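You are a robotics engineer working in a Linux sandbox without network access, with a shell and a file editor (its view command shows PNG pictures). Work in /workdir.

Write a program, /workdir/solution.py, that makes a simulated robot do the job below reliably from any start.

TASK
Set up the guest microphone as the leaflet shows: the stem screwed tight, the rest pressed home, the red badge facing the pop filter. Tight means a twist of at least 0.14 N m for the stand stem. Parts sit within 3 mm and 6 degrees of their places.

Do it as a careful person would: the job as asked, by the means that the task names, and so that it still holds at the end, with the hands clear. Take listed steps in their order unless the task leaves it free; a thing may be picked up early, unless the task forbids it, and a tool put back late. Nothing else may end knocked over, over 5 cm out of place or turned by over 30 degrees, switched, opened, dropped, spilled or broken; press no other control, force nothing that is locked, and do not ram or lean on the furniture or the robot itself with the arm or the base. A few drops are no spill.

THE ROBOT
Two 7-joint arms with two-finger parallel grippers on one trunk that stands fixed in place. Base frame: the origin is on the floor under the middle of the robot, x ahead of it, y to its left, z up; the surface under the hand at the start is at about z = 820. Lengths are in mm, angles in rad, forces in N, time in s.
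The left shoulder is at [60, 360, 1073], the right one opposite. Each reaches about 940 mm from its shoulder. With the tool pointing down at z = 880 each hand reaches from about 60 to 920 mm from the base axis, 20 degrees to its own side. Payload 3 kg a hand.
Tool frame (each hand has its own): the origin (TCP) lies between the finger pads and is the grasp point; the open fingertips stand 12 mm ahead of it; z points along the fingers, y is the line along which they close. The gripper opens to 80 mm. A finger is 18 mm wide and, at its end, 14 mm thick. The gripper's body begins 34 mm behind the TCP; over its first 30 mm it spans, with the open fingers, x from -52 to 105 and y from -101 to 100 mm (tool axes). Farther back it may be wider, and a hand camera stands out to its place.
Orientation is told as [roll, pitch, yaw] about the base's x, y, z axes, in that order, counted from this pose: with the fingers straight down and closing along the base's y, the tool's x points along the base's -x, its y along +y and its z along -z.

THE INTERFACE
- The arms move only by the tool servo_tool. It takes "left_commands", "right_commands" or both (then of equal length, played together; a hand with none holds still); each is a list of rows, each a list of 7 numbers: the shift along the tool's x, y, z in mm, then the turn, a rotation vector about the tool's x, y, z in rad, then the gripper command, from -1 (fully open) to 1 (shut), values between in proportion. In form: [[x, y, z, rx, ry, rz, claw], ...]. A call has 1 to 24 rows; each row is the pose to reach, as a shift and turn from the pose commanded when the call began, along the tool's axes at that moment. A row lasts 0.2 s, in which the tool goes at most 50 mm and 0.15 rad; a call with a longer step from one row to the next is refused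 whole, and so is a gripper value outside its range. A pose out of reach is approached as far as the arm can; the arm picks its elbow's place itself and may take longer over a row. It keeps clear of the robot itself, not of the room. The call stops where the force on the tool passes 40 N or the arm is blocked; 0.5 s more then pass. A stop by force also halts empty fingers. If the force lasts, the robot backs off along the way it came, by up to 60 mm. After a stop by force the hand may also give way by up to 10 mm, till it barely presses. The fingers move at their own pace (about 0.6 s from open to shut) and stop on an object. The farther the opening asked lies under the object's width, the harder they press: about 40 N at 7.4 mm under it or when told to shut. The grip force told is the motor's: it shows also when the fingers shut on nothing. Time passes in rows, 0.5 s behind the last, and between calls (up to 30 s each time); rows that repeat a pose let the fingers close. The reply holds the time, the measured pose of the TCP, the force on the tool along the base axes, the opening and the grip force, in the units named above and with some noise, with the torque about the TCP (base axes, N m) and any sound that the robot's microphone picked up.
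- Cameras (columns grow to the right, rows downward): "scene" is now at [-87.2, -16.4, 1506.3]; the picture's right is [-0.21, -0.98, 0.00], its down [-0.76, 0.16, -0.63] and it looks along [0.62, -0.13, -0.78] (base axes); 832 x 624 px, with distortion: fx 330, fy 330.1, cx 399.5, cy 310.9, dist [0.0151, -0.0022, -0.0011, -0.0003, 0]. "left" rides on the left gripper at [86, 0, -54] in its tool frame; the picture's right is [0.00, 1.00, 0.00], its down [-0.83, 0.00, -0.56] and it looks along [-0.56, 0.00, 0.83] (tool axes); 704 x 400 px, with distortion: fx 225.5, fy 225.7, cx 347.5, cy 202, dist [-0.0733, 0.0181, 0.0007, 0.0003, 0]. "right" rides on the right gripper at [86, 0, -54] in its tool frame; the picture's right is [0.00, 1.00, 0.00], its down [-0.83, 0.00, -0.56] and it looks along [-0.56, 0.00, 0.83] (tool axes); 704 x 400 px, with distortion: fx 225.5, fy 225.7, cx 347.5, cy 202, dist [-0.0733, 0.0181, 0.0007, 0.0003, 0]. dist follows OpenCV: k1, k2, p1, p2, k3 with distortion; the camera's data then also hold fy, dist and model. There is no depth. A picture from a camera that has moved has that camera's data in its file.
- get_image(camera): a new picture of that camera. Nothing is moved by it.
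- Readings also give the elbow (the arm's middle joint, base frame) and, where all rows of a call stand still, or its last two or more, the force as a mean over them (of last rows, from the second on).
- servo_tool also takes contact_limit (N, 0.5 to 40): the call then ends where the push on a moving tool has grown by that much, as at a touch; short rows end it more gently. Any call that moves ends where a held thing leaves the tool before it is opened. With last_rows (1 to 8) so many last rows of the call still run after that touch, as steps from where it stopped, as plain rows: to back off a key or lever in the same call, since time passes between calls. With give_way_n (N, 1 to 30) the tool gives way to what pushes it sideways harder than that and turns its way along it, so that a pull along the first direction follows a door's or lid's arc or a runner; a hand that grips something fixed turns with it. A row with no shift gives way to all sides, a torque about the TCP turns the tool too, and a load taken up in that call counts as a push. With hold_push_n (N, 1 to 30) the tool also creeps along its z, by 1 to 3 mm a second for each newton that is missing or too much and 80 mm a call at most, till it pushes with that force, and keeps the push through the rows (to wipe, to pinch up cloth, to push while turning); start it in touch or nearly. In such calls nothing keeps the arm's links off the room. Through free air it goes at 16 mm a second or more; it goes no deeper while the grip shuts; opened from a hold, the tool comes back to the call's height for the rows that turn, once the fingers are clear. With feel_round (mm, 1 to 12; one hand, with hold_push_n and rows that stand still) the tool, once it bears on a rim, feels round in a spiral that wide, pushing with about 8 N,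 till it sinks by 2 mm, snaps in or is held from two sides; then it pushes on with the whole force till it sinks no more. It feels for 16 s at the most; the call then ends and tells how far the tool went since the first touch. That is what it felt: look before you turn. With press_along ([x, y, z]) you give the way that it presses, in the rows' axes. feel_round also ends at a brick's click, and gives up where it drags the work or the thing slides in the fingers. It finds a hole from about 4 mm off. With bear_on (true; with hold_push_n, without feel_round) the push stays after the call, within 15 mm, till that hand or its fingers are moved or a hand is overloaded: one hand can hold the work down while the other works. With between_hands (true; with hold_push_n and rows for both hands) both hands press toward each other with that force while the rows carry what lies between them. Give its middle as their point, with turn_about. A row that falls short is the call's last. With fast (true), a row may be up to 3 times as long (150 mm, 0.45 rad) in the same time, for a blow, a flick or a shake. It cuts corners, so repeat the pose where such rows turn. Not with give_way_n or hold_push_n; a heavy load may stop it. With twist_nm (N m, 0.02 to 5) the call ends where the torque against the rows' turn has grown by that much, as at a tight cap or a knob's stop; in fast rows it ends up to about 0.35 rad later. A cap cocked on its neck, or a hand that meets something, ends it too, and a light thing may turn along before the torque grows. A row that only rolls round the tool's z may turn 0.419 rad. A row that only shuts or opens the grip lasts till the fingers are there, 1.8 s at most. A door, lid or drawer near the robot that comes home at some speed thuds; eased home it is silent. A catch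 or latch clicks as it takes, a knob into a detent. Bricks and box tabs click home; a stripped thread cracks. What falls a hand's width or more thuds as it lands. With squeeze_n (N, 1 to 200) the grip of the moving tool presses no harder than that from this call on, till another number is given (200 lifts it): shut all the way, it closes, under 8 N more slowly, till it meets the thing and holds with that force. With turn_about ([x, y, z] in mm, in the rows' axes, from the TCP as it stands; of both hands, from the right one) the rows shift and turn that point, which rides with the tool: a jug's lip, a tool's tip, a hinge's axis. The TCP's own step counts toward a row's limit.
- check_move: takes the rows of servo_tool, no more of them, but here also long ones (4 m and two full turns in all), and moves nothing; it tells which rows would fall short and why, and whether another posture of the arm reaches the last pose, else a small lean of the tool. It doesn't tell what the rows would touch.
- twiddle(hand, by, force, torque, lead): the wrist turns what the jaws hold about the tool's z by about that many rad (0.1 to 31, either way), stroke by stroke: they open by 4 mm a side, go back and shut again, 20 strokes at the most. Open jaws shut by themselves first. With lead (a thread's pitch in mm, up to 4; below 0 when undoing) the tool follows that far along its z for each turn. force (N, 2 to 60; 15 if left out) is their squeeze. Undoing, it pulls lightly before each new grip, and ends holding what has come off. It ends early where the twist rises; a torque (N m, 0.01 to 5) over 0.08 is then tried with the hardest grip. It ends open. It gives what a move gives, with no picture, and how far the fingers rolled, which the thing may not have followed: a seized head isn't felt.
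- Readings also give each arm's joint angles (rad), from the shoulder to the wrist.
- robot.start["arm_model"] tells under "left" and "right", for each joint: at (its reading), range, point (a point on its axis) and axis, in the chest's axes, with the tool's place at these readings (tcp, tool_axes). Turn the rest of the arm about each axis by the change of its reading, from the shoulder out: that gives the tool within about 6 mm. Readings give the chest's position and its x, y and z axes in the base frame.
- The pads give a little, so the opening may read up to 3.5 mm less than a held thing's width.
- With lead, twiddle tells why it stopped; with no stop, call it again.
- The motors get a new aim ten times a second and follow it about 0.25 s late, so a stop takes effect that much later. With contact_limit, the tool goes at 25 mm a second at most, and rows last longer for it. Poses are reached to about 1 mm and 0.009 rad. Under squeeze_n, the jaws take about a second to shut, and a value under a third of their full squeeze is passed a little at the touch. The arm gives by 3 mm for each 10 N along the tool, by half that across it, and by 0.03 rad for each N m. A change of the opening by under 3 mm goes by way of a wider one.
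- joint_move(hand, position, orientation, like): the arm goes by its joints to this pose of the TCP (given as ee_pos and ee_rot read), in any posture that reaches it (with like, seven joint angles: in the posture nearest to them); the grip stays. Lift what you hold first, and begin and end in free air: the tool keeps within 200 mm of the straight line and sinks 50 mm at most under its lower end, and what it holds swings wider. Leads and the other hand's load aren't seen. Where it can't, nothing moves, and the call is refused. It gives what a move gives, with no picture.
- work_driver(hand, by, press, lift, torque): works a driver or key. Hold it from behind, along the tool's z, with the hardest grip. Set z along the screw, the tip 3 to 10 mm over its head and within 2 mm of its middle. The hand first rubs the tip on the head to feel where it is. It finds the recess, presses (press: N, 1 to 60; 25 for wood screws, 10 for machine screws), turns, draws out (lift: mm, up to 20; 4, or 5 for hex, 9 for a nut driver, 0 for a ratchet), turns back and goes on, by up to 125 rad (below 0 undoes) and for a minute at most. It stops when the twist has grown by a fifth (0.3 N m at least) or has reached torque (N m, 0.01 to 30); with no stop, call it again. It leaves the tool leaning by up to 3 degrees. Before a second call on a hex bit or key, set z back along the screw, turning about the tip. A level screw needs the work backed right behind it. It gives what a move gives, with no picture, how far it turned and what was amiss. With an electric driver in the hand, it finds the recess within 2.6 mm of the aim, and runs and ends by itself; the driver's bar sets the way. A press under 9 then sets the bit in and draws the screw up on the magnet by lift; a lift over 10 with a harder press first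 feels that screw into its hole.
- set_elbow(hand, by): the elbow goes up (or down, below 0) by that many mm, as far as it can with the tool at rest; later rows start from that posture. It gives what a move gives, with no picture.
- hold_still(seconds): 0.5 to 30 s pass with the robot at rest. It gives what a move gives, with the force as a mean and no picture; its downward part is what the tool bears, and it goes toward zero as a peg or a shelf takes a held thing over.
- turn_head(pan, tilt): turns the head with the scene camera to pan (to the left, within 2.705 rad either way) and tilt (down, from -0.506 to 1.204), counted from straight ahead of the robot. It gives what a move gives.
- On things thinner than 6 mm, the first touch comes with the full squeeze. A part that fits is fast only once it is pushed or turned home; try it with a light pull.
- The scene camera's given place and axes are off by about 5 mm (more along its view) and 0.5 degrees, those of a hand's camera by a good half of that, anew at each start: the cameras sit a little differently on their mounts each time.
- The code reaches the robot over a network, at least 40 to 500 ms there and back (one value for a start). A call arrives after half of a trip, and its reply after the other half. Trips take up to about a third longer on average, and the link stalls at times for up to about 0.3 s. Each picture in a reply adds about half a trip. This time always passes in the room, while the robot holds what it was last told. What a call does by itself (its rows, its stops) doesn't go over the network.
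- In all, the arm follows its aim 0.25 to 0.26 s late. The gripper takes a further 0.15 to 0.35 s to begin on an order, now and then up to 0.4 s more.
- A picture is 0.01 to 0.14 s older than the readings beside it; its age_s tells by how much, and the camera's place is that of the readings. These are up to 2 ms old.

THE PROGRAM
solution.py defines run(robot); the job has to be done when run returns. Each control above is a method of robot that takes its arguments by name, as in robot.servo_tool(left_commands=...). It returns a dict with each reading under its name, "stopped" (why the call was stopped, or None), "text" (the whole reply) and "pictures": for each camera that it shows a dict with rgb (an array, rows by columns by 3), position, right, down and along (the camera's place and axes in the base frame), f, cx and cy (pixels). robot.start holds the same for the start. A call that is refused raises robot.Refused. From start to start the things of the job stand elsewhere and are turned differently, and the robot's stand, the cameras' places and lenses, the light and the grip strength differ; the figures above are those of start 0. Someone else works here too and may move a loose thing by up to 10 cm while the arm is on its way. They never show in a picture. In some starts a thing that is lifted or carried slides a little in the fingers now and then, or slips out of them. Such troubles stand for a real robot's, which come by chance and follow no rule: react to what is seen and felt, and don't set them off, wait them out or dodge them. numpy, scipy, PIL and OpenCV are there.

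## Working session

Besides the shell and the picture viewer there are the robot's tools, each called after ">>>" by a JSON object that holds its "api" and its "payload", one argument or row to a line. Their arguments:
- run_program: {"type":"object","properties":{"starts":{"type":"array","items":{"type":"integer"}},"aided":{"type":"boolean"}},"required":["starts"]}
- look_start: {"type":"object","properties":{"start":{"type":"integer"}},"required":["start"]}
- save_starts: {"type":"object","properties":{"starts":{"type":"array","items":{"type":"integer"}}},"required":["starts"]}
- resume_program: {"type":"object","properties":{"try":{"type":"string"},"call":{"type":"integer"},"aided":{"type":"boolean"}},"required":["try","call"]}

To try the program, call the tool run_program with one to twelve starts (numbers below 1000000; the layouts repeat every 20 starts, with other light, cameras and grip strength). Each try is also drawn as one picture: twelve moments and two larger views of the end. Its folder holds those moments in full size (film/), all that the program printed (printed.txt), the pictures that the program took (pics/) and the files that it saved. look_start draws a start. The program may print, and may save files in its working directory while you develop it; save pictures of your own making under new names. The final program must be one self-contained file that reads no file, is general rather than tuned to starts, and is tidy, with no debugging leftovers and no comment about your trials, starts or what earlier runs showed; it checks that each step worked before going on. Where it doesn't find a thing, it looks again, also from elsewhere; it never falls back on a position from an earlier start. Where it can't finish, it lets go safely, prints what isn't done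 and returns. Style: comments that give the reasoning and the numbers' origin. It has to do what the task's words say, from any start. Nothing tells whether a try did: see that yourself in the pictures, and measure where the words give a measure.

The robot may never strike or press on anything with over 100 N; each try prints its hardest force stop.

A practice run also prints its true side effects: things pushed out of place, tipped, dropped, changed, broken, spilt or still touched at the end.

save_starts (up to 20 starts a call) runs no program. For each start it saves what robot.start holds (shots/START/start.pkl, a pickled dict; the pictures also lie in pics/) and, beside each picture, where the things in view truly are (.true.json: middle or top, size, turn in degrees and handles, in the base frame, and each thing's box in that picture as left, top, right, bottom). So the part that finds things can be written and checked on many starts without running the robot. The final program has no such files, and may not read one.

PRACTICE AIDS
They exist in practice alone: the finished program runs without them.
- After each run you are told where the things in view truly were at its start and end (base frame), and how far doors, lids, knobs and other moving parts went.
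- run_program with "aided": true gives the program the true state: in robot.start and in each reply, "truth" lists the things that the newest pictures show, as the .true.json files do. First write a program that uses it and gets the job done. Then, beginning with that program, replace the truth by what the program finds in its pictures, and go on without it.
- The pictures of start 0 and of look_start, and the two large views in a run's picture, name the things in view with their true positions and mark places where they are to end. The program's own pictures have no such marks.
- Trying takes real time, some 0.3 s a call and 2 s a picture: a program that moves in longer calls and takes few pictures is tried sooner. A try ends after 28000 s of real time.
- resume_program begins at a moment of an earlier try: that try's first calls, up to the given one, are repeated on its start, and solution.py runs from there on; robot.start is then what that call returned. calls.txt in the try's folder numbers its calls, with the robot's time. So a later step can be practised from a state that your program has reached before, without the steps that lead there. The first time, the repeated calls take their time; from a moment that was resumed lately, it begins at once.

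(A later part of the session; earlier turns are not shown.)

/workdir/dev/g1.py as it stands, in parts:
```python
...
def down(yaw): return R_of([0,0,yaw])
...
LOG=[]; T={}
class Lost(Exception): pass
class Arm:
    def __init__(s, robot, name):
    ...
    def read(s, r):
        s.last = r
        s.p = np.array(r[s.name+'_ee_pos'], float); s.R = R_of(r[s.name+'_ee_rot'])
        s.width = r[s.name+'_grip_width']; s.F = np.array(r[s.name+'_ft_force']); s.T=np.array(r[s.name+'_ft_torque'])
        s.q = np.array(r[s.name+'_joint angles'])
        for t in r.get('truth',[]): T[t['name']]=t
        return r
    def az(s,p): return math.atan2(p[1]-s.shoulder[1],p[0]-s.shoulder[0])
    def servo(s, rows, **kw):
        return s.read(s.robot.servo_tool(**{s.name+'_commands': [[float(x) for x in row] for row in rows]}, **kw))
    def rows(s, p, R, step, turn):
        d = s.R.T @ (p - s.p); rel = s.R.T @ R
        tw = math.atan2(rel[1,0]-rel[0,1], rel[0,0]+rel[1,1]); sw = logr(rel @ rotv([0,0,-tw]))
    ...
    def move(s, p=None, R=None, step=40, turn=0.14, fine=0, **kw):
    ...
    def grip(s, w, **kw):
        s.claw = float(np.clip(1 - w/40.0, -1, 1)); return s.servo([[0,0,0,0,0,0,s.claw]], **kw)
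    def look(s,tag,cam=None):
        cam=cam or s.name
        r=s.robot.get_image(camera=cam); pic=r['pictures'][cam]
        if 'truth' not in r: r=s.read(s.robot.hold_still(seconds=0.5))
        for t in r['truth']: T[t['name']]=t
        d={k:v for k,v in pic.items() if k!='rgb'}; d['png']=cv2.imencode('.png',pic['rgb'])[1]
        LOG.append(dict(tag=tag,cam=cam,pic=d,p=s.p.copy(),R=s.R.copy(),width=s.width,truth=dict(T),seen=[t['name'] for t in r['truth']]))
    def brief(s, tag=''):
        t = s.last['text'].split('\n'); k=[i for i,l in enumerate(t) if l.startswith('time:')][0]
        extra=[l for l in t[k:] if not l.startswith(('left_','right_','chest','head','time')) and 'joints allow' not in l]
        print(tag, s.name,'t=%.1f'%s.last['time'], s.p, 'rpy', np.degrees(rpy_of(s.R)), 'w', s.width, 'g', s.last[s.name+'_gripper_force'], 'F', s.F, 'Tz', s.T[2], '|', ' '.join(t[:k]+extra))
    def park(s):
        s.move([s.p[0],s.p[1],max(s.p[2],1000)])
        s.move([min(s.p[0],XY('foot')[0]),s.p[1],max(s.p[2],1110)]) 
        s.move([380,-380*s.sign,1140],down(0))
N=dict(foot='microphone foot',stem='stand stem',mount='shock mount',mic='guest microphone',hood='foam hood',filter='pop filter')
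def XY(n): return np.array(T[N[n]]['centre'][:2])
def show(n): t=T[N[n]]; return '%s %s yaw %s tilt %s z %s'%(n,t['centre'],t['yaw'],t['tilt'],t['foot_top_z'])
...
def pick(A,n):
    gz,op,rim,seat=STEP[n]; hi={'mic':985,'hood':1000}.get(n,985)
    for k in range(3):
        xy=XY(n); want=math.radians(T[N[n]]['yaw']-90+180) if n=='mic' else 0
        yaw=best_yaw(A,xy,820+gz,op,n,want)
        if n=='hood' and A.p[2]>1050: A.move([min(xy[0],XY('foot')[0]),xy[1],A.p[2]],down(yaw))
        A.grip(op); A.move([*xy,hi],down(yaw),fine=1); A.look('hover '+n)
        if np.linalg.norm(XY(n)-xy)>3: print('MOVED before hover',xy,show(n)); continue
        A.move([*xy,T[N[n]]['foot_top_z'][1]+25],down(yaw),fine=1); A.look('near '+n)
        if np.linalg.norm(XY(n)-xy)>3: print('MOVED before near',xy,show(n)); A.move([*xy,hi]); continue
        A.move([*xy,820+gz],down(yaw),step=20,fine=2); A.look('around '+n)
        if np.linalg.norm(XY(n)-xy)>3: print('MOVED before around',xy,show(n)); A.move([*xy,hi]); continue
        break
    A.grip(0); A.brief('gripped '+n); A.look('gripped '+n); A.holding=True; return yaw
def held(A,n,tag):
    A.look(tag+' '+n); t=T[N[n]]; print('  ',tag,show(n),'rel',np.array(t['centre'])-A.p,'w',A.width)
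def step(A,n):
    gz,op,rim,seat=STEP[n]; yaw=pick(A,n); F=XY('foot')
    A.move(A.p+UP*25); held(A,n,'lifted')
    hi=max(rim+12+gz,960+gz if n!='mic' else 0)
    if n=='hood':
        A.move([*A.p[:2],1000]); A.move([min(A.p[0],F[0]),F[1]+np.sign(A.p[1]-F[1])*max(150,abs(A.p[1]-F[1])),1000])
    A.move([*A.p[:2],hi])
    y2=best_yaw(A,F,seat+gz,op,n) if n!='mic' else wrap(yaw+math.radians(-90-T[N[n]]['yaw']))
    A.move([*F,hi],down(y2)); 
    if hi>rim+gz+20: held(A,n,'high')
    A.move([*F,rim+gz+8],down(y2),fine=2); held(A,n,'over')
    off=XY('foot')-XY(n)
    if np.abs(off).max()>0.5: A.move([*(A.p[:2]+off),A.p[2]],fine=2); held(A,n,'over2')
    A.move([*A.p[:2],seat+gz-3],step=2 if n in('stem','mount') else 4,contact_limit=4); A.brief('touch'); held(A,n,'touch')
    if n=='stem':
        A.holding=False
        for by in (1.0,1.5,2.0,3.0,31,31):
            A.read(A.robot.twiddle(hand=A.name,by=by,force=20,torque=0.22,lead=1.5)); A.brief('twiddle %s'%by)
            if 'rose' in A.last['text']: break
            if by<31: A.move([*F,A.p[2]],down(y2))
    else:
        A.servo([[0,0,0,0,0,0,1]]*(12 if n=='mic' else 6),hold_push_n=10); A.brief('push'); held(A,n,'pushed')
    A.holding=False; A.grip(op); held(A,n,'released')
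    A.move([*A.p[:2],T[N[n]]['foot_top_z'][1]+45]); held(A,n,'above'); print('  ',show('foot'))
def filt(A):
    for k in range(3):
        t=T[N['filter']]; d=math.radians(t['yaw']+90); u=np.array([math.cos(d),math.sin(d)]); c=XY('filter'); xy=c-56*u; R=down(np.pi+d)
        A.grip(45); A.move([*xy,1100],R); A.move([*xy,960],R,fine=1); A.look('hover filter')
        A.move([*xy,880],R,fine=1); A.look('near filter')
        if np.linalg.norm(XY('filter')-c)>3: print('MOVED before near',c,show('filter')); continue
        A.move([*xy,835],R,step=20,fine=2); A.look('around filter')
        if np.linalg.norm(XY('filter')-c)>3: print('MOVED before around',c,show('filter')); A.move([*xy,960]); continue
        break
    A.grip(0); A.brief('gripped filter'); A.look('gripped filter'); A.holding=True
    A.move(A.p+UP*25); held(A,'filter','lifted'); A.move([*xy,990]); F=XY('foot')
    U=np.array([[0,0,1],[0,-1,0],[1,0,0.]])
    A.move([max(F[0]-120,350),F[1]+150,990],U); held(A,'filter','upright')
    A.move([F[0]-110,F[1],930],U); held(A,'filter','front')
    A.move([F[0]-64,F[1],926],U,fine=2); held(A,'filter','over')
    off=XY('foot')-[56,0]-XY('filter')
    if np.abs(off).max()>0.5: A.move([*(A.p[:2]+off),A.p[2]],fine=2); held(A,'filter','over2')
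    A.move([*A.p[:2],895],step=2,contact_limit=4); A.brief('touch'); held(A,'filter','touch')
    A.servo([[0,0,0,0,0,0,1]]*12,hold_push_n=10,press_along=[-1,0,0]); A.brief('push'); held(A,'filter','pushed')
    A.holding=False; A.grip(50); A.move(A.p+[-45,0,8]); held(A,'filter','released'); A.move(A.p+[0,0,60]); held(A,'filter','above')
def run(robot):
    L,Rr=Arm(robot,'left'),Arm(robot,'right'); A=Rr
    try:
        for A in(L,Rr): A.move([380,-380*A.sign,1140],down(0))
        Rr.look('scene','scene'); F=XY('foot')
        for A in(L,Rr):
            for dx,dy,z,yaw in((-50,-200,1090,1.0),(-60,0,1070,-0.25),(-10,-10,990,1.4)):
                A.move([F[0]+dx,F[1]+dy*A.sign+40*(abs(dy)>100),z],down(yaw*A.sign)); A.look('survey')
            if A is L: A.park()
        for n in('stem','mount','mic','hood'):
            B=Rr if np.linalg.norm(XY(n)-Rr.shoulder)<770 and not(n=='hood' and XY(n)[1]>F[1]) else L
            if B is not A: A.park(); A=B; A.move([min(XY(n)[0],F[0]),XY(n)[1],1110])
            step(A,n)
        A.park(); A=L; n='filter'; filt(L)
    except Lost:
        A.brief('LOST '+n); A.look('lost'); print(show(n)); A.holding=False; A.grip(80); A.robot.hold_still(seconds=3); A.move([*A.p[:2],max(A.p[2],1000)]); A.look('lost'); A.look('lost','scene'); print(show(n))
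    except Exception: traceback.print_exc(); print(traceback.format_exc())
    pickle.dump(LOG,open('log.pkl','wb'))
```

View /workdir/view/b.png

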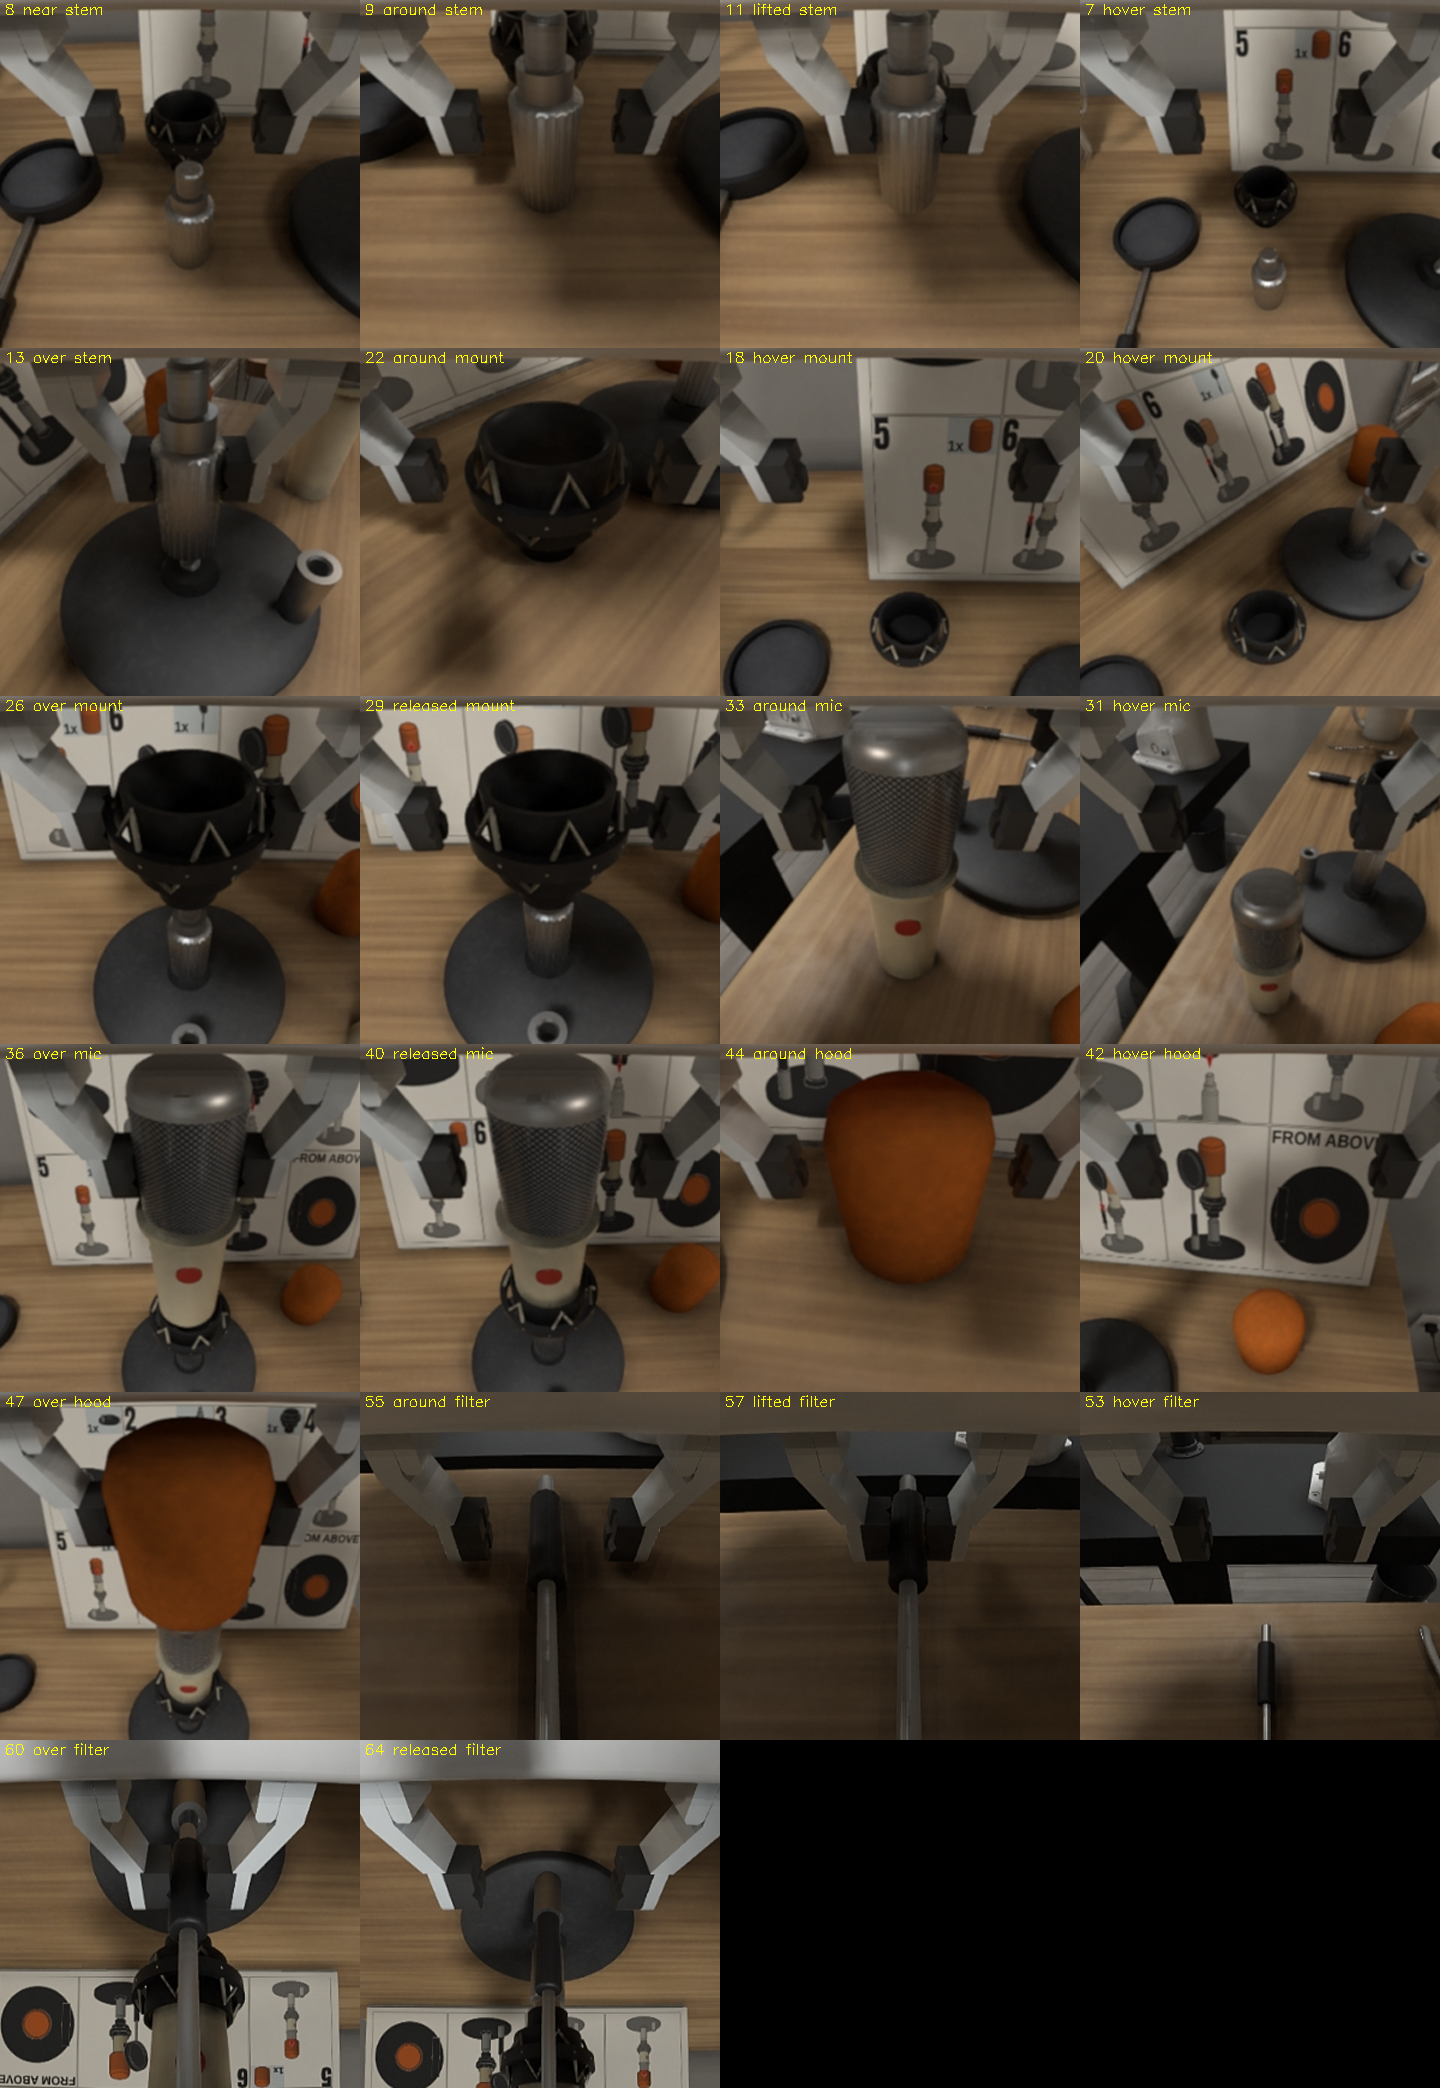

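View /workdir/view/a.png

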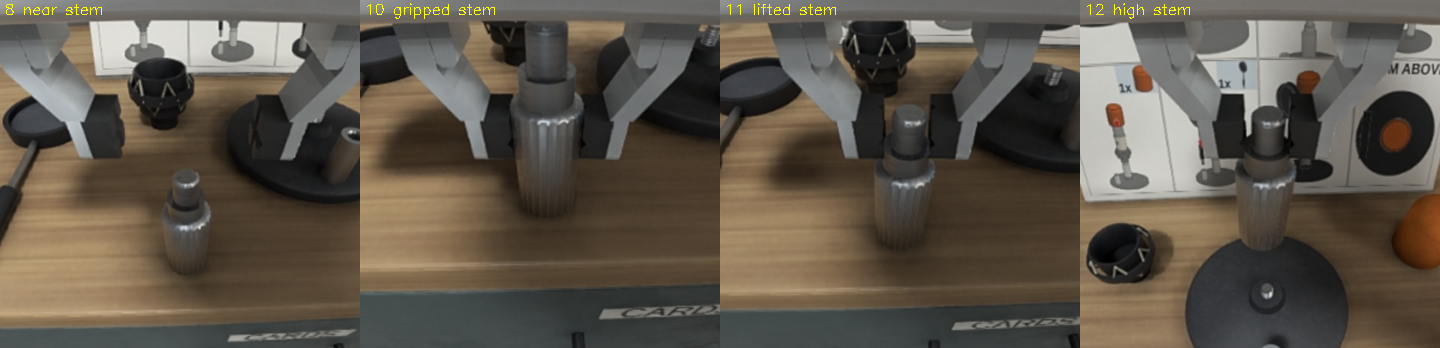

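```bash
cd /workdir && python3 - <<'E'
s=open('dev/g1.py').read()
# watch the in-hand pose after every call, put down and regrip on a large slide
s=s.replace("""        for t in r.get('truth',[]): T[t['name']]=t
        return r""","""        for t in r.get('truth',[]): T[t['name']]=t
        if getattr(s,'holding',False):
            t=T[N[s.holding]]; rel=s.R.T@(np.array(t['centre'])-s.p)
            if s.rel is None: s.rel=rel; s.rel0=rel; s.t0=r['time']; s.w0=s.width
            if np.linalg.norm(rel-s.rel)>2.2 or abs(s.width-s.w0)>1:
                print('SLIDE',s.holding,'after %.1f s'%(r['time']-s.t0),'p',s.p,'rel',s.rel,'->',rel,'w',s.w0,s.width,'g',r[s.name+'_gripper_force'],show(s.holding),r['stopped']); s.rel=rel; s.w0=s.width
        return r""")
s=s.replace("A.look('gripped '+n); A.holding=True; return yaw","A.rel=None; A.holding=n; A.read(A.last); A.home=A.p.copy(),A.R.copy(); return yaw")
s=s.replace("A.look('gripped filter'); A.holding=True","A.rel=None; A.holding='filter'; A.read(A.last); A.home=A.p.copy(),A.R.copy()")
s=s.replace("""    A.look(tag+' '+n); t=T[N[n]]; print(""","""    if tag in('lifted','over','above','released','upright'): A.look(tag+' '+n)
    if A.holding and tag in('lifted','high','over','upright','front') and np.linalg.norm(A.rel-A.rel0)>8: A.look('slid '+n); raise Slid()
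    t=T[N[n]]; print(""")
s=s.replace("class Lost(Exception): pass","class Lost(Exception): pass\nclass Slid(Exception): pass")
s=s.replace("for by in (1.0,1.5,2.0,3.0,31,31):","for by in (31,31,31):")
s=s.replace("A.brief('push'); held(A,'filter','pushed')","A.brief('push'); held(A,'filter','pushed')\n    if A.p[2]>905:\n        A.servo([[0,0,0,0,0,0,1]]*3,hold_push_n=10,press_along=[-1,0,0],feel_round=4); A.brief('feel'); held(A,'filter','felt')")
s=s.replace("            step(A,n)\n        A.park(); A=L; n='filter'; filt(L)","            tries(A,n,lambda:step(A,n))\n        A.park(); A=L; n='filter'; tries(A,n,lambda:filt(L))")
s=s.replace("def run(robot):","""def tries(A,n,f):
    for k in range(4):
        try: return f()
        except Slid:
            p,R=A.home; A.move([*A.p[:2],max(A.p[2],p[2]+40)])
            if np.linalg.norm(A.p[:2]-p[:2])>20: A.move([*A.p[:2],max(A.p[2],1000)]); A.move([*p[:2],1000],R); A.move(p+UP*45)
            A.move(p,step=4,contact_limit=4); A.holding=False; A.grip(80 if n!='filter' else 45); A.move([*A.p[:2],1000]); A.look('put back '+n); print('PUT BACK',show(n))
        except Lost:
            A.brief('LOST '+n); A.holding=False; A.look('lost'); print(show(n)); A.grip(80); A.read(A.robot.hold_still(seconds=3)); A.move([*A.p[:2],max(A.p[2],1000)]); A.look('lost'); A.look('lost','scene'); print('LIES',show(n))
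        if T[N[n]]['tilt']>(10 if n!='filter' else 100) or abs(T[N[n]]['foot_top_z'][0]-820)>2:
            F=XY('foot'); A.move([*A.p[:2],max(A.p[2],1100)])
            for dx,dy,z,yaw in((-50,-200,1100,1.0),(-60,0,1100,-0.25),(-50,150,1100,-0.6)):
                A.move([F[0]+dx,F[1]+dy*A.sign,z],down(yaw*A.sign)); A.look('resurvey')
            raise RuntimeError('lying')
def run(robot):""")
s=s.replace("traceback.print_exc(); print(traceback.format_exc())","print(traceback.format_exc()[-300:])")
s=s.replace("pickle.dump(LOG,open('log.pkl','wb'))","pickle.dump(LOG,open('log.pkl','wb')); print('.'*1500)")
open('dev/g2.py','w').write(s)
E
cp dev/g2.py solution.py; python3 -c "import ast;ast.parse(open('/workdir/solution.py').read())"
```

```text
(no output)
```

>>> {"api": "run_program", "payload": {
  "starts": [102,100,101,104,105,108,110,111,112,113,115,117],
  "aided": true
}}

```text
start 102: the program ran to its end; ended at 15 s after 11 calls; force stops 0; side effects: none; picture: runs/021_start102/film.png
truly, at the start (base frame, mm): guest microphone middle [639.0, -248.0, 884.0], turned -27.0 degrees; stand stem middle [606.0, 45.0, 855.0], turned 83.0 degrees; shock mount middle [760.0, 63.0, 845.0], turned 106.0 degrees; foam hood middle [773.0, -227.0, 851.0], turned -142.0 degrees; pop filter middle [700.0, 178.0, 827.0], turned -92.0 degrees; spray bottle trigger middle [472.0, -545.0, 1045.0], turned to -0.0 degrees (shut 0.0, open 20.0); teaspoon middle [670.0, 320.0, 827.0], turned -5.0 degrees; mug middle [680.0, 420.0, 867.0], turned 180.0 degrees; spray bottle middle [435.0, -545.0, 955.0], turned 180.0 degrees; mug middle [565.0, -560.0, 867.0], turned 110.0 degrees; microphone foot middle [720.0, -65.0, 845.0], turned -90.0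 degrees; succulent middle [960.0, -130.0, 1374.0], turned -90.0 degrees
truly, at the end (base frame, mm): guest microphone middle [639.0, -248.0, 884.0], turned -27.0 degrees; stand stem middle [606.0, 45.0, 855.0], turned 83.0 degrees; shock mount middle [760.0, 63.0, 845.0], turned 106.0 degrees; foam hood middle [773.0, -227.0, 851.0], turned -142.0 degrees; pop filter middle [700.0, 178.0, 827.0], turned -92.0 degrees; spray bottle trigger middle [472.0, -545.0, 1045.0], turned to -0.0 degrees (shut 0.0, open 20.0); microphone foot middle [720.0, -65.0, 845.0], turned -90.0 degrees; spray bottle middle [435.0, -545.0, 955.0], turned 180.0 degrees; leaflet middle [949.0, -65.0, 953.0], turned -90.0 degrees; succulent middle [960.0, -130.0, 1374.0], turned -90.0 degrees; tumbler middle [950.0, 100.0, 1368.0], turned -90.0 degrees; mug middle [565.0, -560.0, 867.0], turned 110.0 degrees; tumbler middle [430.0, -635.0, 866.0], turned -90.0 degrees; cards drawer middle [713.0, -36.0, 691.0], slid to 0.0 (shut 0.0, open 300.0); cleaning cloth middle [252.0, -627.0, 821.0], its own corners [[143.0, -527.0, 821.0], [156.0, -734.0, 821.0], [355.0, -723.0, 821.0], [342.0, -517.0, 822.0]], 100% lying open; tumbler middle [950.0, 200.0, 1368.0], turned -90.0 degrees
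truly, parts that move: spray bottle trigger turns from 0 (shut) to 20 (open) degrees: -0 at the start, -0 to -0 on the way, -0 at the end; cards drawer slides from 0 (shut) to 300 (open) mm: 0 at the start, 0 to 0 on the way, 0 at the end
EVENT left t=15.1 [ 708.3  -53.8 1099.9] rpy [  0.1  -0.1 -80.5] w 79.9 g 0.1 F [ 1.1  0.  -0.1] Tz -0.01 | left hand out of reach, approached as far as the arm can: row 3 (row 3: the arm is stretched; short by 11.0 mm and 0.0 rad)
int angles: [-0.003, -0.763, -0.044, 2.576, -0.031, 1.328, -0.026]
right_elbow: [-98.2, -361.9, 1357.6]
left joints allow a turn about the tool's z of: [2.793, -2.967]
chest position: [0.1, -0.0, 1072.9]
chest axes: [[1.0, 0.0, 0.0], [0.0, 1.0, 0.0], [0.0, 0.0, 1.0]]
head pan, tilt: [-0.079, 0.724]

............................................................................................................................................................................................................................................................................................................................................................................................................................................................................................................................................................................................................................................................................................................................................................................................................................................................................................................................................................................................................................................................................................................................................................................................................................................................................................................................................................................................................................................................................................................................................................

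start 100: the program ran to its end; ended at 364 s after 233 calls; force stops 0; side effects: none; picture: runs/021_start100/film.png
truly, at the start (base frame, mm): guest microphone middle [403.0, -289.0, 884.0], turned -73.0 degrees; stand stem middle [358.0, -223.0, 855.0], turned -69.0 degrees; shock mount middle [526.0, -36.0, 845.0], turned -77.0 degrees; foam hood middle [414.0, -388.0, 851.0], turned 108.0 degrees; pop filter middle [462.0, 80.0, 827.0], turned -90.0 degrees; microphone foot middle [470.0, -165.0, 845.0], turned -90.0 degrees; water jug middle [630.0, 230.0, 925.0], turned -90.0 degrees; leaflet middle [698.0, -130.0, 953.0], turned -91.0 degrees; spray bottle trigger middle [222.0, -645.0, 1045.0], turned to -0.0 degrees (shut 0.0, open 20.0); teaspoon middle [420.0, 220.0, 827.0], turned -5.0 degrees; mug middle [315.0, -660.0, 867.0], turned 110.0 degrees; mug middle [430.0, 320.0, 867.0], turned 180.0 degrees; spray bottle middle [185.0, -645.0, 955.0], turned -180.0 degrees; script sheet middle [455.0, -720.0, 820.0], its own corners [[369.0, -815.0, 820.0], [516.0, -833.0, 821.0], [541.0, -625.0, 820.0], [394.0, -607.0, 820.0]], 100% lying open; cards drawer middle [463.0, -136.0, 691.0], slid to 0.0 (shut 0.0, open 300.0)
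truly, at the end (base frame, mm): guest microphone middle [470.0, -165.0, 988.0], turned -90.0 degrees; stand stem middle [470.0, -165.0, 882.0], turned -78.0 degrees; shock mount middle [470.0, -165.0, 929.0], turned -70.0 degrees; foam hood middle [470.0, -165.0, 1034.0], turned 109.0 degrees; pop filter middle [414.0, -165.0, 954.0], turned -86.0 degrees; microphone foot middle [470.0, -165.0, 845.0], turned -90.0 degrees; cards drawer middle [463.0, -136.0, 691.0], slid to 0.0 (shut 0.0, open 300.0); spray bottle trigger middle [222.0, -645.0, 1045.0], turned to -0.0 degrees (shut 0.0, open 20.0); leaflet middle [698.0, -130.0, 953.0], turned -91.0 degrees; spray bottle middle [185.0, -645.0, 955.0], turned -180.0 degrees; mug middle [315.0, -660.0, 867.0], turned 110.0 degrees; teaspoon middle [420.0, 220.0, 827.0], turned -5.0 degrees; cleaning drawer middle [463.0, -136.0, 536.0], slid to 0.0 (shut 0.0, open 300.0); on air switch middle [808.0, -515.0, 1120.0], turned to -0.0 degrees (shut 0.0, open 24.0)
truly, parts that move: spray bottle trigger turns from 0 (shut) to 20 (open) degrees: -0 at the start, -0 to -0 on the way, -0 at the end; cards drawer slides from 0 (shut) to 300 (open) mm: 0 at the start, 0 to 0 on the way, 0 at the end; kettle lid turns from 0 (shut) to 82 (open) degrees: -0 at the start, -0 to -0 on the way, -0 at the end; kettle switch turns from 0 (shut) to 14 (open) degrees: 0 at the start, 0 to 0 on the way, 0 at the end; on air switch turns from 0 (shut) to 24 (open) degrees: -0 at the start, -0 to -0 on the way, -0 at the end; cleaning drawer slides from 0 (shut) to 300 (open) mm: 0 at the start, 0 to 0 on the way, 0 at the end; stationery drawer slides from 0 (shut) to 300 (open) mm: 0 at the start, 0 to 0 on the way, 0 at the end
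.8 -3.5] Tz 0.0 | heard: snap stopped in row 16 (left hand): the force on the tool changed by as much as was asked; the commanded pose now lies on the row's line, as far along as the tool got
touch left t=356.5 [ 405.  -165.1  898.2] rpy [   1.1   89.8 -178.7] w 12.5 g 41.1 F [ 1.7 -0.8 -3.5] Tz 0.0 | heard: snap stopped in row 16 (left hand): the force on the tool changed by as much as was asked; the commanded pose now lies on the row's line, as far along as the tool got
   touch filter [414.0, -165.0, 954.0] yaw -86.0 tilt 0 z [850.0, 1058.0] rel [ 9.   0.1 55.8] w 12.5
push left t=359.5 [ 405.  -165.2  898.1] rpy [120.3  89.9 -59.4] w 12.5 g 41.1 F [-2.7  3.6 10.2] Tz -0.01 | 
   pushed filter [414.0, -165.0, 954.0] yaw -86.0 tilt 0 z [850.0, 1058.0] rel [ 9.   0.2 55.9] w 12.5
   released filter [414.0, -165.0, 954.0] yaw -86.0 tilt 0 z [850.0, 1058.0] rel [54.5 -1.2 52.9] w 50.3
   above filter [414.0, -165.0, 954.0] yaw -86.0 tilt 0 z [850.0, 1058.0] rel [54.  -0.3 -8.2] w 50.3
.........................................................................................................................................................................................................................................................................................................................................................................................................................................................................................................................................................................................................................................................................................................................................................................................................................................................................................................................................................................................................................................................................................................................................................................................................................................................................................................................................................................................................................................................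...................................................................................................

start 101: the program ran to its end; ended at 232 s after 97 calls; force stops 0; side effects: none; picture: runs/021_start101/film.png
truly, at the start (base frame, mm): guest microphone middle [392.0, -263.0, 884.0], turned -100.0 degrees; stand stem middle [359.0, 56.0, 855.0], turned 56.0 degrees; shock mount middle [535.0, -218.0, 845.0], turned -82.0 degrees; foam hood middle [497.0, -305.0, 851.0], turned -86.0 degrees; pop filter middle [476.0, 184.0, 827.0], turned -89.0 degrees; microphone foot middle [470.0, -65.0, 845.0], turned -90.0 degrees; leaflet middle [699.0, -65.0, 953.0], turned -90.0 degrees; succulent middle [710.0, -130.0, 1374.0], turned -90.0 degrees; teaspoon middle [420.0, 320.0, 827.0], turned -5.0 degrees; tumbler middle [700.0, 100.0, 1368.0], turned -90.0 degrees; spray bottle trigger middle [222.0, -545.0, 1045.0], turned to -0.0 degrees (shut 0.0, open 20.0); script sheet middle [455.0, -620.0, 820.0], its own corners [[369.0, -715.0, 820.0], [516.0, -733.0, 821.0], [541.0, -525.0, 820.0], [394.0, -507.0, 820.0]], 100% lying open; tumbler middle [700.0, 200.0, 1368.0], turned -90.0 degrees; mug middle [315.0, -560.0, 867.0], turned 110.0 degrees; water jug middle [630.0, 330.0, 925.0], turned -90.0 degrees; cards drawer middle [463.0, -36.0, 691.0], slid to 0.0 (shut 0.0, open 300.0)
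truly, at the end (base frame, mm): guest microphone middle [391.0, -263.0, 884.0], turned -104.0 degrees; stand stem middle [470.0, -65.0, 882.0], turned 62.0 degrees; shock mount middle [470.0, -65.0, 929.0], turned -98.0 degrees; foam hood middle [497.0, -305.0, 851.0], turned -86.0 degrees; pop filter middle [476.0, 184.0, 827.0], turned -89.0 degrees; microphone foot middle [470.0, -65.0, 845.0], turned -90.0 degrees; mug middle [430.0, 420.0, 867.0], turned 180.0 degrees; teaspoon middle [420.0, 320.0, 827.0], turned -5.0 degrees; spray bottle trigger middle [222.0, -545.0, 1045.0], turned to -0.0 degrees (shut 0.0, open 20.0); water jug middle [630.0, 330.0, 925.0], turned -90.0 degrees; mug middle [315.0, -560.0, 867.0], turned 110.0 degrees; spray bottle middle [185.0, -545.0, 955.0], turned -180.0 degrees; leaflet middle [699.0, -65.0, 953.0], turned -90.0 degrees; cards drawer middle [463.0, -36.0, 691.0], slid to 0.0 (shut 0.0, open 300.0); script sheet middle [455.0, -620.0, 820.0], its own corners [[369.0, -715.0, 820.0], [516.0, -733.0, 821.0], [541.0, -525.0, 820.0], [394.0, -507.0, 820.0]], 100% lying open; kettle switch middle [563.0, 613.0, 858.0], turned to 0.0 degrees (shut 0.0, open 14.0)
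truly, parts that move: spray bottle trigger turns from 0 (shut) to 20 (open) degrees: -0 at the start, -0 to -0 on the way, -0 at the end; cards drawer slides from 0 (shut) to 300 (open) mm: 0 at the start, 0 to 0 on the way, 0 at the end; kettle switch turns from 0 (shut) to 14 (open) degrees: 0 at the start, 0 to 0 on the way, 0 at the end; kettle lid turns from 0 (shut) to 82 (open) degrees: -0 at the start, -0 to -0 on the way, -0 at the end; on air switch turns from 0 (shut) to 24 (open) degrees: -0 at the start, -0 to -0 on the way, -0 at the end; cleaning drawer slides from 0 (shut) to 300 (open) mm: 0 at the start, 0 to 0 on the way, 0 at the end
IDE mic after 4.0 s p [ 392.8 -263.4  961.9] rel [ 0.6 -1.1 75.4] -> [ 1.7 -2.  77.9] w 36.6 0.0 g 23.8 mic [391.0, -265.0, 884.0] yaw -103.0 tilt 2 z [820.0, 949.0] stopped in row 2 (right hand): the force on the tool changed by as much as was asked; the commanded pose now lies on the row's line, as far along as the tool got
EVENT right t=223.8 [ 392.8 -263.4  961.9] rpy [  0.1  -0.2 -10.2] w 0.0 g 23.8 F [-0.1 -0.3  0.2] Tz -0.03 | stopped in row 2 (right hand): the force on the tool changed by as much as was asked; the commanded pose now lies on the row's line, as far along as the tool got
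LOST mic right t=223.8 [ 392.8 -263.4  961.9] rpy [  0.1  -0.2 -10.2] w 0.0 g 23.8 F [-0.1 -0.3  0.2] Tz -0.03 | stopped in row 2 (right hand): the force on the tool changed by as much as was asked; the commanded pose now lies on the row's line, as far along as the tool got
mic [391.0, -263.0, 884.0] yaw -104.0 tilt 0 z [820.0, 948.0]
mic [391.0, -263.0, 884.0] yaw -104.0 tilt 0 z [820.0, 948.0]
............................................................................................................................................................................................................................................................................................................................................................................................................................................................................................................................................................................................................................................................................................................................................................................................................................................................................................................................................................................................................................................................................................................................................................................................................................................................................................................................................................................................................................................................................................................................................................

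start 104: the program ran to its end; ended at 310 s after 166 calls; force stops 0; side effects: none; picture: runs/021_start104/film.png
truly, at the start (base frame, mm): guest microphone middle [669.0, -214.0, 884.0], turned 99.0 degrees; stand stem middle [552.0, 78.0, 855.0], turned -49.0 degrees; shock mount middle [636.0, 71.0, 845.0], turned 98.0 degrees; foam hood middle [546.0, -193.0, 851.0], turned -27.0 degrees; pop filter middle [598.0, 183.0, 827.0], turned -89.0 degrees; microphone foot middle [620.0, -65.0, 845.0], turned -90.0 degrees; leaflet middle [847.0, -68.0, 953.0], turned -89.0 degrees; teaspoon middle [570.0, 320.0, 827.0], turned -5.0 degrees; mug middle [580.0, 420.0, 867.0], turned 180.0 degrees; water jug middle [780.0, 330.0, 925.0], turned -90.0 degrees; tumbler middle [850.0, 200.0, 1368.0], turned -90.0 degrees; succulent middle [860.0, -130.0, 1374.0], turned -90.0 degrees; tumbler middle [850.0, 100.0, 1368.0], turned -90.0 degrees; spray bottle trigger middle [372.0, -545.0, 1045.0], turned to -0.0 degrees (shut 0.0, open 20.0); mug middle [465.0, -560.0, 867.0], turned 110.0 degrees; mug middle [880.0, 370.0, 1369.0], turned 140.0 degrees
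truly, at the end (base frame, mm): guest microphone middle [620.0, -65.0, 988.0], turned -90.0 degrees; stand stem middle [620.0, -65.0, 882.0], turned -145.0 degrees; shock mount middle [620.0, -65.0, 929.0], turned 101.0 degrees; foam hood middle [620.0, -65.0, 1034.0], turned -42.0 degrees; pop filter middle [564.0, -65.0, 954.0], turned -90.0 degrees; microphone foot middle [620.0, -65.0, 845.0], turned -90.0 degrees; spray bottle trigger middle [372.0, -545.0, 1045.0], turned to -0.0 degrees (shut 0.0, open 20.0); spray bottle middle [335.0, -545.0, 955.0], turned 180.0 degrees; cards drawer middle [613.0, -36.0, 691.0], slid to 0.0 (shut 0.0, open 300.0); leaflet middle [847.0, -68.0, 953.0], turned -89.0 degrees; mug middle [465.0, -560.0, 867.0], turned 110.0 degrees; tumbler middle [330.0, -635.0, 866.0], turned -90.0 degrees; teaspoon middle [570.0, 320.0, 827.0], turned -5.0 degrees; coaster middle [455.0, -675.0, 823.0], turned -73.0 degrees; cleaning drawer middle [613.0, -36.0, 536.0], slid to 0.0 (shut 0.0, open 300.0)
truly, parts that move: spray bottle trigger turns from 0 (shut) to 20 (open) degrees: -0 at the start, -0 to -0 on the way, -0 at the end; cards drawer slides from 0 (shut) to 300 (open) mm: 0 at the start, 0 to 0 on the way, 0 at the end; on air switch turns from 0 (shut) to 24 (open) degrees: -0 at the start, -0 to -0 on the way, -0 at the end; cleaning drawer slides from 0 (shut) to 300 (open) mm: 0 at the start, 0 to 0 on the way, 0 at the end; stationery drawer slides from 0 (shut) to 300 (open) mm: 0 at the start, 0 to 0 on the way, 0 at the end
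3] w 12.3 g 39.0 F [ 0.8  1.  -0.6] Tz 0.03 | stopped in row 7 (left hand): the force on the tool changed by as much as was asked; the commanded pose now lies on the row's line, as far along as the tool got
touch left t=302.0 [556.6 -65.3 916.3] rpy [ 80.5  89.7 -99.3] w 12.3 g 39.0 F [ 0.8  1.  -0.6] Tz 0.03 | stopped in row 7 (left hand): the force on the tool changed by as much as was asked; the commanded pose now lies on the row's line, as far along as the tool got
   touch filter [564.0, -65.0, 973.0] yaw -90.0 tilt 0 z [869.0, 1077.0] rel [ 7.4  0.3 56.7] w 12.3
push left t=305.1 [556.1 -64.9 897.9] rpy [140.   89.7 -40.1] w 12.3 g 39.1 F [-2.6  2.1  9.4] Tz 0.08 | heard: snap
   pushed filter [564.0, -65.0, 954.0] yaw -90.0 tilt 0 z [850.0, 1058.0] rel [ 7.9 -0.1 56.1] w 12.3
   released filter [564.0, -65.0, 954.0] yaw -90.0 tilt 0 z [850.0, 1058.0] rel [52.2 -0.2 51.5] w 49.7
   above filter [564.0, -65.0, 954.0] yaw -90.0 tilt 0 z [850.0, 1058.0] rel [52.9  0.  -7.9] w 49.7
.........................................................................................................................................................................................................................................................................................................................................................................................................................................................................................................................................................................................................................................................................................................................................................................................................................................................................................................................................................................................................................................................................................................................................................................................................................................................................................................................................................................................................................................................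...................................................................................................

start 105: the program ran to its end; ended at 305 s after 173 calls; force stops 0; side effects: none; picture: runs/021_start105/film.png
truly, at the start (base frame, mm): guest microphone middle [424.0, 59.0, 884.0], turned -172.0 degrees; stand stem middle [409.0, -73.0, 855.0], turned 70.0 degrees; shock mount middle [518.0, 66.0, 845.0], turned -102.0 degrees; foam hood middle [569.0, -185.0, 851.0], turned -86.0 degrees; pop filter middle [523.0, 171.0, 827.0], turned -86.0 degrees; water jug middle [680.0, 330.0, 925.0], turned -90.0 degrees; teaspoon middle [470.0, 320.0, 827.0], turned -5.0 degrees; succulent middle [760.0, -130.0, 1374.0], turned -90.0 degrees; mug middle [480.0, 420.0, 867.0], turned 180.0 degrees; microphone foot middle [520.0, -65.0, 845.0], turned -90.0 degrees; tumbler middle [750.0, 200.0, 1368.0], turned -90.0 degrees; leaflet middle [744.0, 10.0, 953.0], turned -90.0 degrees; tumbler middle [750.0, 100.0, 1368.0], turned -90.0 degrees; mug middle [780.0, 370.0, 1369.0], turned 140.0 degrees; kettle base plug middle [858.0, 480.0, 980.0], turned -90.0 degrees
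truly, at the end (base frame, mm): guest microphone middle [520.0, -64.0, 988.0], turned -89.0 degrees; stand stem middle [520.0, -65.0, 882.0], turned -43.0 degrees; shock mount middle [520.0, -65.0, 929.0], turned 75.0 degrees; foam hood middle [520.0, -64.0, 1034.0], turned -175.0 degrees; pop filter middle [468.0, -69.0, 954.0], turned -84.0 degrees; microphone foot middle [520.0, -65.0, 845.0], turned -90.0 degrees; spray bottle trigger middle [272.0, -545.0, 1045.0], turned to -0.0 degrees (shut 0.0, open 20.0); cards drawer middle [513.0, -36.0, 691.0], slid to 0.0 (shut 0.0, open 300.0); spray bottle middle [235.0, -545.0, 955.0], turned 180.0 degrees; mug middle [365.0, -560.0, 867.0], turned 110.0 degrees; leaflet middle [744.0, 10.0, 953.0], turned -90.0 degrees; tumbler middle [230.0, -635.0, 866.0], turned -90.0 degrees; script sheet middle [505.0, -620.0, 820.0], its own corners [[419.0, -715.0, 820.0], [565.0, -733.0, 821.0], [591.0, -525.0, 820.0], [444.0, -507.0, 820.0]], 100% lying open; teaspoon middle [470.0, 320.0, 827.0], turned -5.0 degrees; coaster middle [355.0, -675.0, 823.0], turned -73.0 degrees; cleaning drawer middle [513.0, -36.0, 536.0], slid to 0.0 (shut 0.0, open 300.0)
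truly, parts that move: kettle switch turns from 0 (shut) to 14 (open) degrees: 0 at the start, 0 to 0 on the way, 0 at the end; kettle lid turns from 0 (shut) to 82 (open) degrees: -0 at the start, -0 to -0 on the way, -0 at the end; spray bottle trigger turns from 0 (shut) to 20 (open) degrees: -0 at the start, -0 to -0 on the way, -0 at the end; cards drawer slides from 0 (shut) to 300 (open) mm: 0 at the start, 0 to 0 on the way, 0 at the end; on air switch turns from 0 (shut) to 24 (open) degrees: -0 at the start, -0 to -0 on the way, -0 at the end; cleaning drawer slides from 0 (shut) to 300 (open) mm: 0 at the start, 0 to 0 on the way, 0 at the end; stationery drawer slides from 0 (shut) to 300 (open) mm: 0 at the start, 0 to 0 on the way, 0 at the end
s asked; the commanded pose now lies on the row's line, as far along as the tool got
   touch filter [464.0, -66.0, 974.0] yaw -85.0 tilt 3 z [870.0, 1078.0] rel [12.6 -0.2 56.1] w 12.5
push left t=292.4 [451.4 -65.9 917.8] rpy [149.8  89.8 -30.2] w 12.5 g 36.0 F [-0.7 -0.5  6.9] Tz 0.03 | 
   pushed filter [463.0, -66.0, 974.0] yaw -85.0 tilt 3 z [870.0, 1078.0] rel [11.6 -0.1 56.2] w 12.5
feel left t=301.7 [445.2 -68.9 897.9] rpy [-157.2   89.1   22.8] w 12.5 g 36.0 F [-0.2  0.3  1.4] Tz 0.05 | the left tool went since the first touch: [-6.1, -3.0, -19.9] stopped in row 3 (left hand): it sank and bears again, or is held from two sides; the commanded pose is now the measured one
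   felt filter [458.0, -69.0, 954.0] yaw -84.0 tilt 4 z [850.0, 1059.0] rel [12.8 -0.1 56.1] w 12.5
   released filter [468.0, -69.0, 954.0] yaw -84.0 tilt 10 z [849.0, 1058.0] rel [67.7  0.  47.7] w 49.8
   above filter [468.0, -69.0, 954.0] yaw -84.0 tilt 10 z [849.0, 1058.0] rel [ 67.4   0.1 -12.2] w 49.8
............................................................................................................................................................................................................................................................................................................................................................................................................................................................................................................................................................................................................................................................................................................................................................................................................................................................................................................................................................................................................................................................................................................................................................................................................................................................................................................................................................................................................................................................................................................................................................

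start 108: the program ran to its end; ended at 292 s after 179 calls; force stops 0; side effects: none; picture: runs/021_start108/film.png
truly, at the start (base frame, mm): guest microphone middle [323.0, -276.0, 884.0], turned 1.0 degrees; stand stem middle [346.0, -170.0, 855.0], turned 120.0 degrees; shock mount middle [496.0, 68.0, 845.0], turned -64.0 degrees; foam hood middle [488.0, -203.0, 851.0], turned 97.0 degrees; pop filter middle [397.0, 190.0, 827.0], turned -96.0 degrees; on air switch middle [758.0, -415.0, 1120.0], turned to -0.0 degrees (shut 0.0, open 24.0); water jug middle [580.0, 330.0, 925.0], turned -90.0 degrees; leaflet middle [649.0, -65.0, 953.0], turned -90.0 degrees; microphone foot middle [420.0, -65.0, 845.0], turned -90.0 degrees; tumbler middle [650.0, 100.0, 1368.0], turned -90.0 degrees; tumbler middle [650.0, 200.0, 1368.0], turned -90.0 degrees; teaspoon middle [370.0, 320.0, 827.0], turned -5.0 degrees; spray bottle trigger middle [172.0, -545.0, 1045.0], turned to -0.0 degrees (shut 0.0, open 20.0); mug middle [265.0, -560.0, 867.0], turned 110.0 degrees; script sheet middle [405.0, -620.0, 820.0], its own corners [[319.0, -715.0, 820.0], [466.0, -733.0, 821.0], [491.0, -525.0, 820.0], [344.0, -507.0, 820.0]], 100% lying open; mug middle [380.0, 420.0, 867.0], turned 180.0 degrees
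truly, at the end (base frame, mm): guest microphone middle [420.0, -65.0, 988.0], turned -90.0 degrees; stand stem middle [420.0, -65.0, 882.0], turned -171.0 degrees; shock mount middle [420.0, -65.0, 929.0], turned -63.0 degrees; foam hood middle [420.0, -65.0, 1034.0], turned 87.0 degrees; pop filter middle [364.0, -65.0, 954.0], turned -86.0 degrees; microphone foot middle [420.0, -65.0, 845.0], turned -90.0 degrees; spray bottle trigger middle [172.0, -545.0, 1045.0], turned to -0.0 degrees (shut 0.0, open 20.0); cards drawer middle [413.0, -36.0, 691.0], slid to 0.0 (shut 0.0, open 300.0); leaflet middle [649.0, -65.0, 953.0], turned -90.0 degrees; mug middle [265.0, -560.0, 867.0], turned 110.0 degrees; spray bottle middle [135.0, -545.0, 955.0], turned -180.0 degrees; on air switch middle [758.0, -415.0, 1120.0], turned to -0.0 degrees (shut 0.0, open 24.0); script sheet middle [405.0, -620.0, 820.0], its own corners [[319.0, -715.0, 820.0], [466.0, -733.0, 821.0], [491.0, -525.0, 820.0], [344.0, -507.0, 820.0]], 100% lying open; teaspoon middle [370.0, 320.0, 827.0], turned -5.0 degrees; succulent middle [660.0, -130.0, 1374.0], turned -90.0 degrees; cleaning drawer middle [413.0, -36.0, 536.0], slid to 0.0 (shut 0.0, open 300.0)
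truly, parts that move: on air switch turns from 0 (shut) to 24 (open) degrees: -0 at the start, -0 to -0 on the way, -0 at the end; spray bottle trigger turns from 0 (shut) to 20 (open) degrees: -0 at the start, -0 to -0 on the way, -0 at the end; kettle lid turns from 0 (shut) to 82 (open) degrees: -0 at the start, -0 to -0 on the way, -0 at the end; kettle switch turns from 0 (shut) to 14 (open) degrees: 0 at the start, 0 to 0 on the way, 0 at the end; cards drawer slides from 0 (shut) to 300 (open) mm: 0 at the start, 0 to 0 on the way, 0 at the end; cleaning drawer slides from 0 (shut) to 300 (open) mm: 0 at the start, 0 to 0 on the way, 0 at the end; stationery drawer slides from 0 (shut) to 300 (open) mm: 0 at the start, 0 to 0 on the way, 0 at the end
 w 12.8 g 32.3 F [-0.9 -0.5 -0.1] Tz -0.01 | stopped in row 7 (left hand): the force on the tool changed by as much as was asked; the commanded pose now lies on the row's line, as far along as the tool got
touch left t=285.7 [355.5 -65.5 916.6] rpy [177.3  89.7  -2.7] w 12.8 g 32.3 F [-0.9 -0.5 -0.1] Tz -0.01 | stopped in row 7 (left hand): the force on the tool changed by as much as was asked; the commanded pose now lies on the row's line, as far along as the tool got
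   touch filter [363.0, -65.0, 973.0] yaw -86.0 tilt 1 z [869.0, 1077.0] rel [ 7.5  0.5 56.4] w 12.8
push left t=288.6 [355.1 -64.9 897.9] rpy [125.5  89.9 -54.3] w 12.8 g 32.2 F [-2.8  2.9 10.5] Tz 0.02 | heard: snap
   pushed filter [364.0, -65.0, 954.0] yaw -86.0 tilt 0 z [850.0, 1058.0] rel [ 8.9 -0.1 56.1] w 12.8
   released filter [364.0, -65.0, 954.0] yaw -86.0 tilt 0 z [850.0, 1058.0] rel [53.2 -0.1 51. ] w 49.6
   above filter [364.0, -65.0, 954.0] yaw -86.0 tilt 0 z [850.0, 1058.0] rel [51.9 -0.2 -8. ] w 49.6
............................................................................................................................................................................................................................................................................................................................................................................................................................................................................................................................................................................................................................................................................................................................................................................................................................................................................................................................................................................................................................................................................................................................................................................................................................................................................................................................................................................................................................................................................................................................................................

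start 110: the program ran to its end; ended at 287 s after 159 calls; force stops 0; side effects: none; picture: runs/021_start110/film.png
truly, at the start (base frame, mm): guest microphone middle [394.0, -239.0, 884.0], turned 91.0 degrees; stand stem middle [442.0, 48.0, 855.0], turned -177.0 degrees; shock mount middle [521.0, 59.0, 845.0], turned -100.0 degrees; foam hood middle [506.0, -197.0, 851.0], turned 141.0 degrees; pop filter middle [475.0, 169.0, 827.0], turned -80.0 degrees; tumbler middle [700.0, 200.0, 1368.0], turned -90.0 degrees; water jug middle [630.0, 330.0, 925.0], turned -90.0 degrees; tumbler middle [700.0, 100.0, 1368.0], turned -90.0 degrees; teaspoon middle [420.0, 320.0, 827.0], turned -5.0 degrees; succulent middle [710.0, -130.0, 1374.0], turned -90.0 degrees; mug middle [430.0, 420.0, 867.0], turned 180.0 degrees; mug middle [730.0, 370.0, 1369.0], turned 140.0 degrees; leaflet middle [701.0, -45.0, 953.0], turned -90.0 degrees; microphone foot middle [470.0, -65.0, 845.0], turned -90.0 degrees; script sheet middle [455.0, -620.0, 820.0], its own corners [[369.0, -715.0, 820.0], [515.0, -733.0, 821.0], [541.0, -525.0, 820.0], [394.0, -507.0, 820.0]], 100% lying open; spray bottle trigger middle [222.0, -545.0, 1045.0], turned to -0.0 degrees (shut 0.0, open 20.0)
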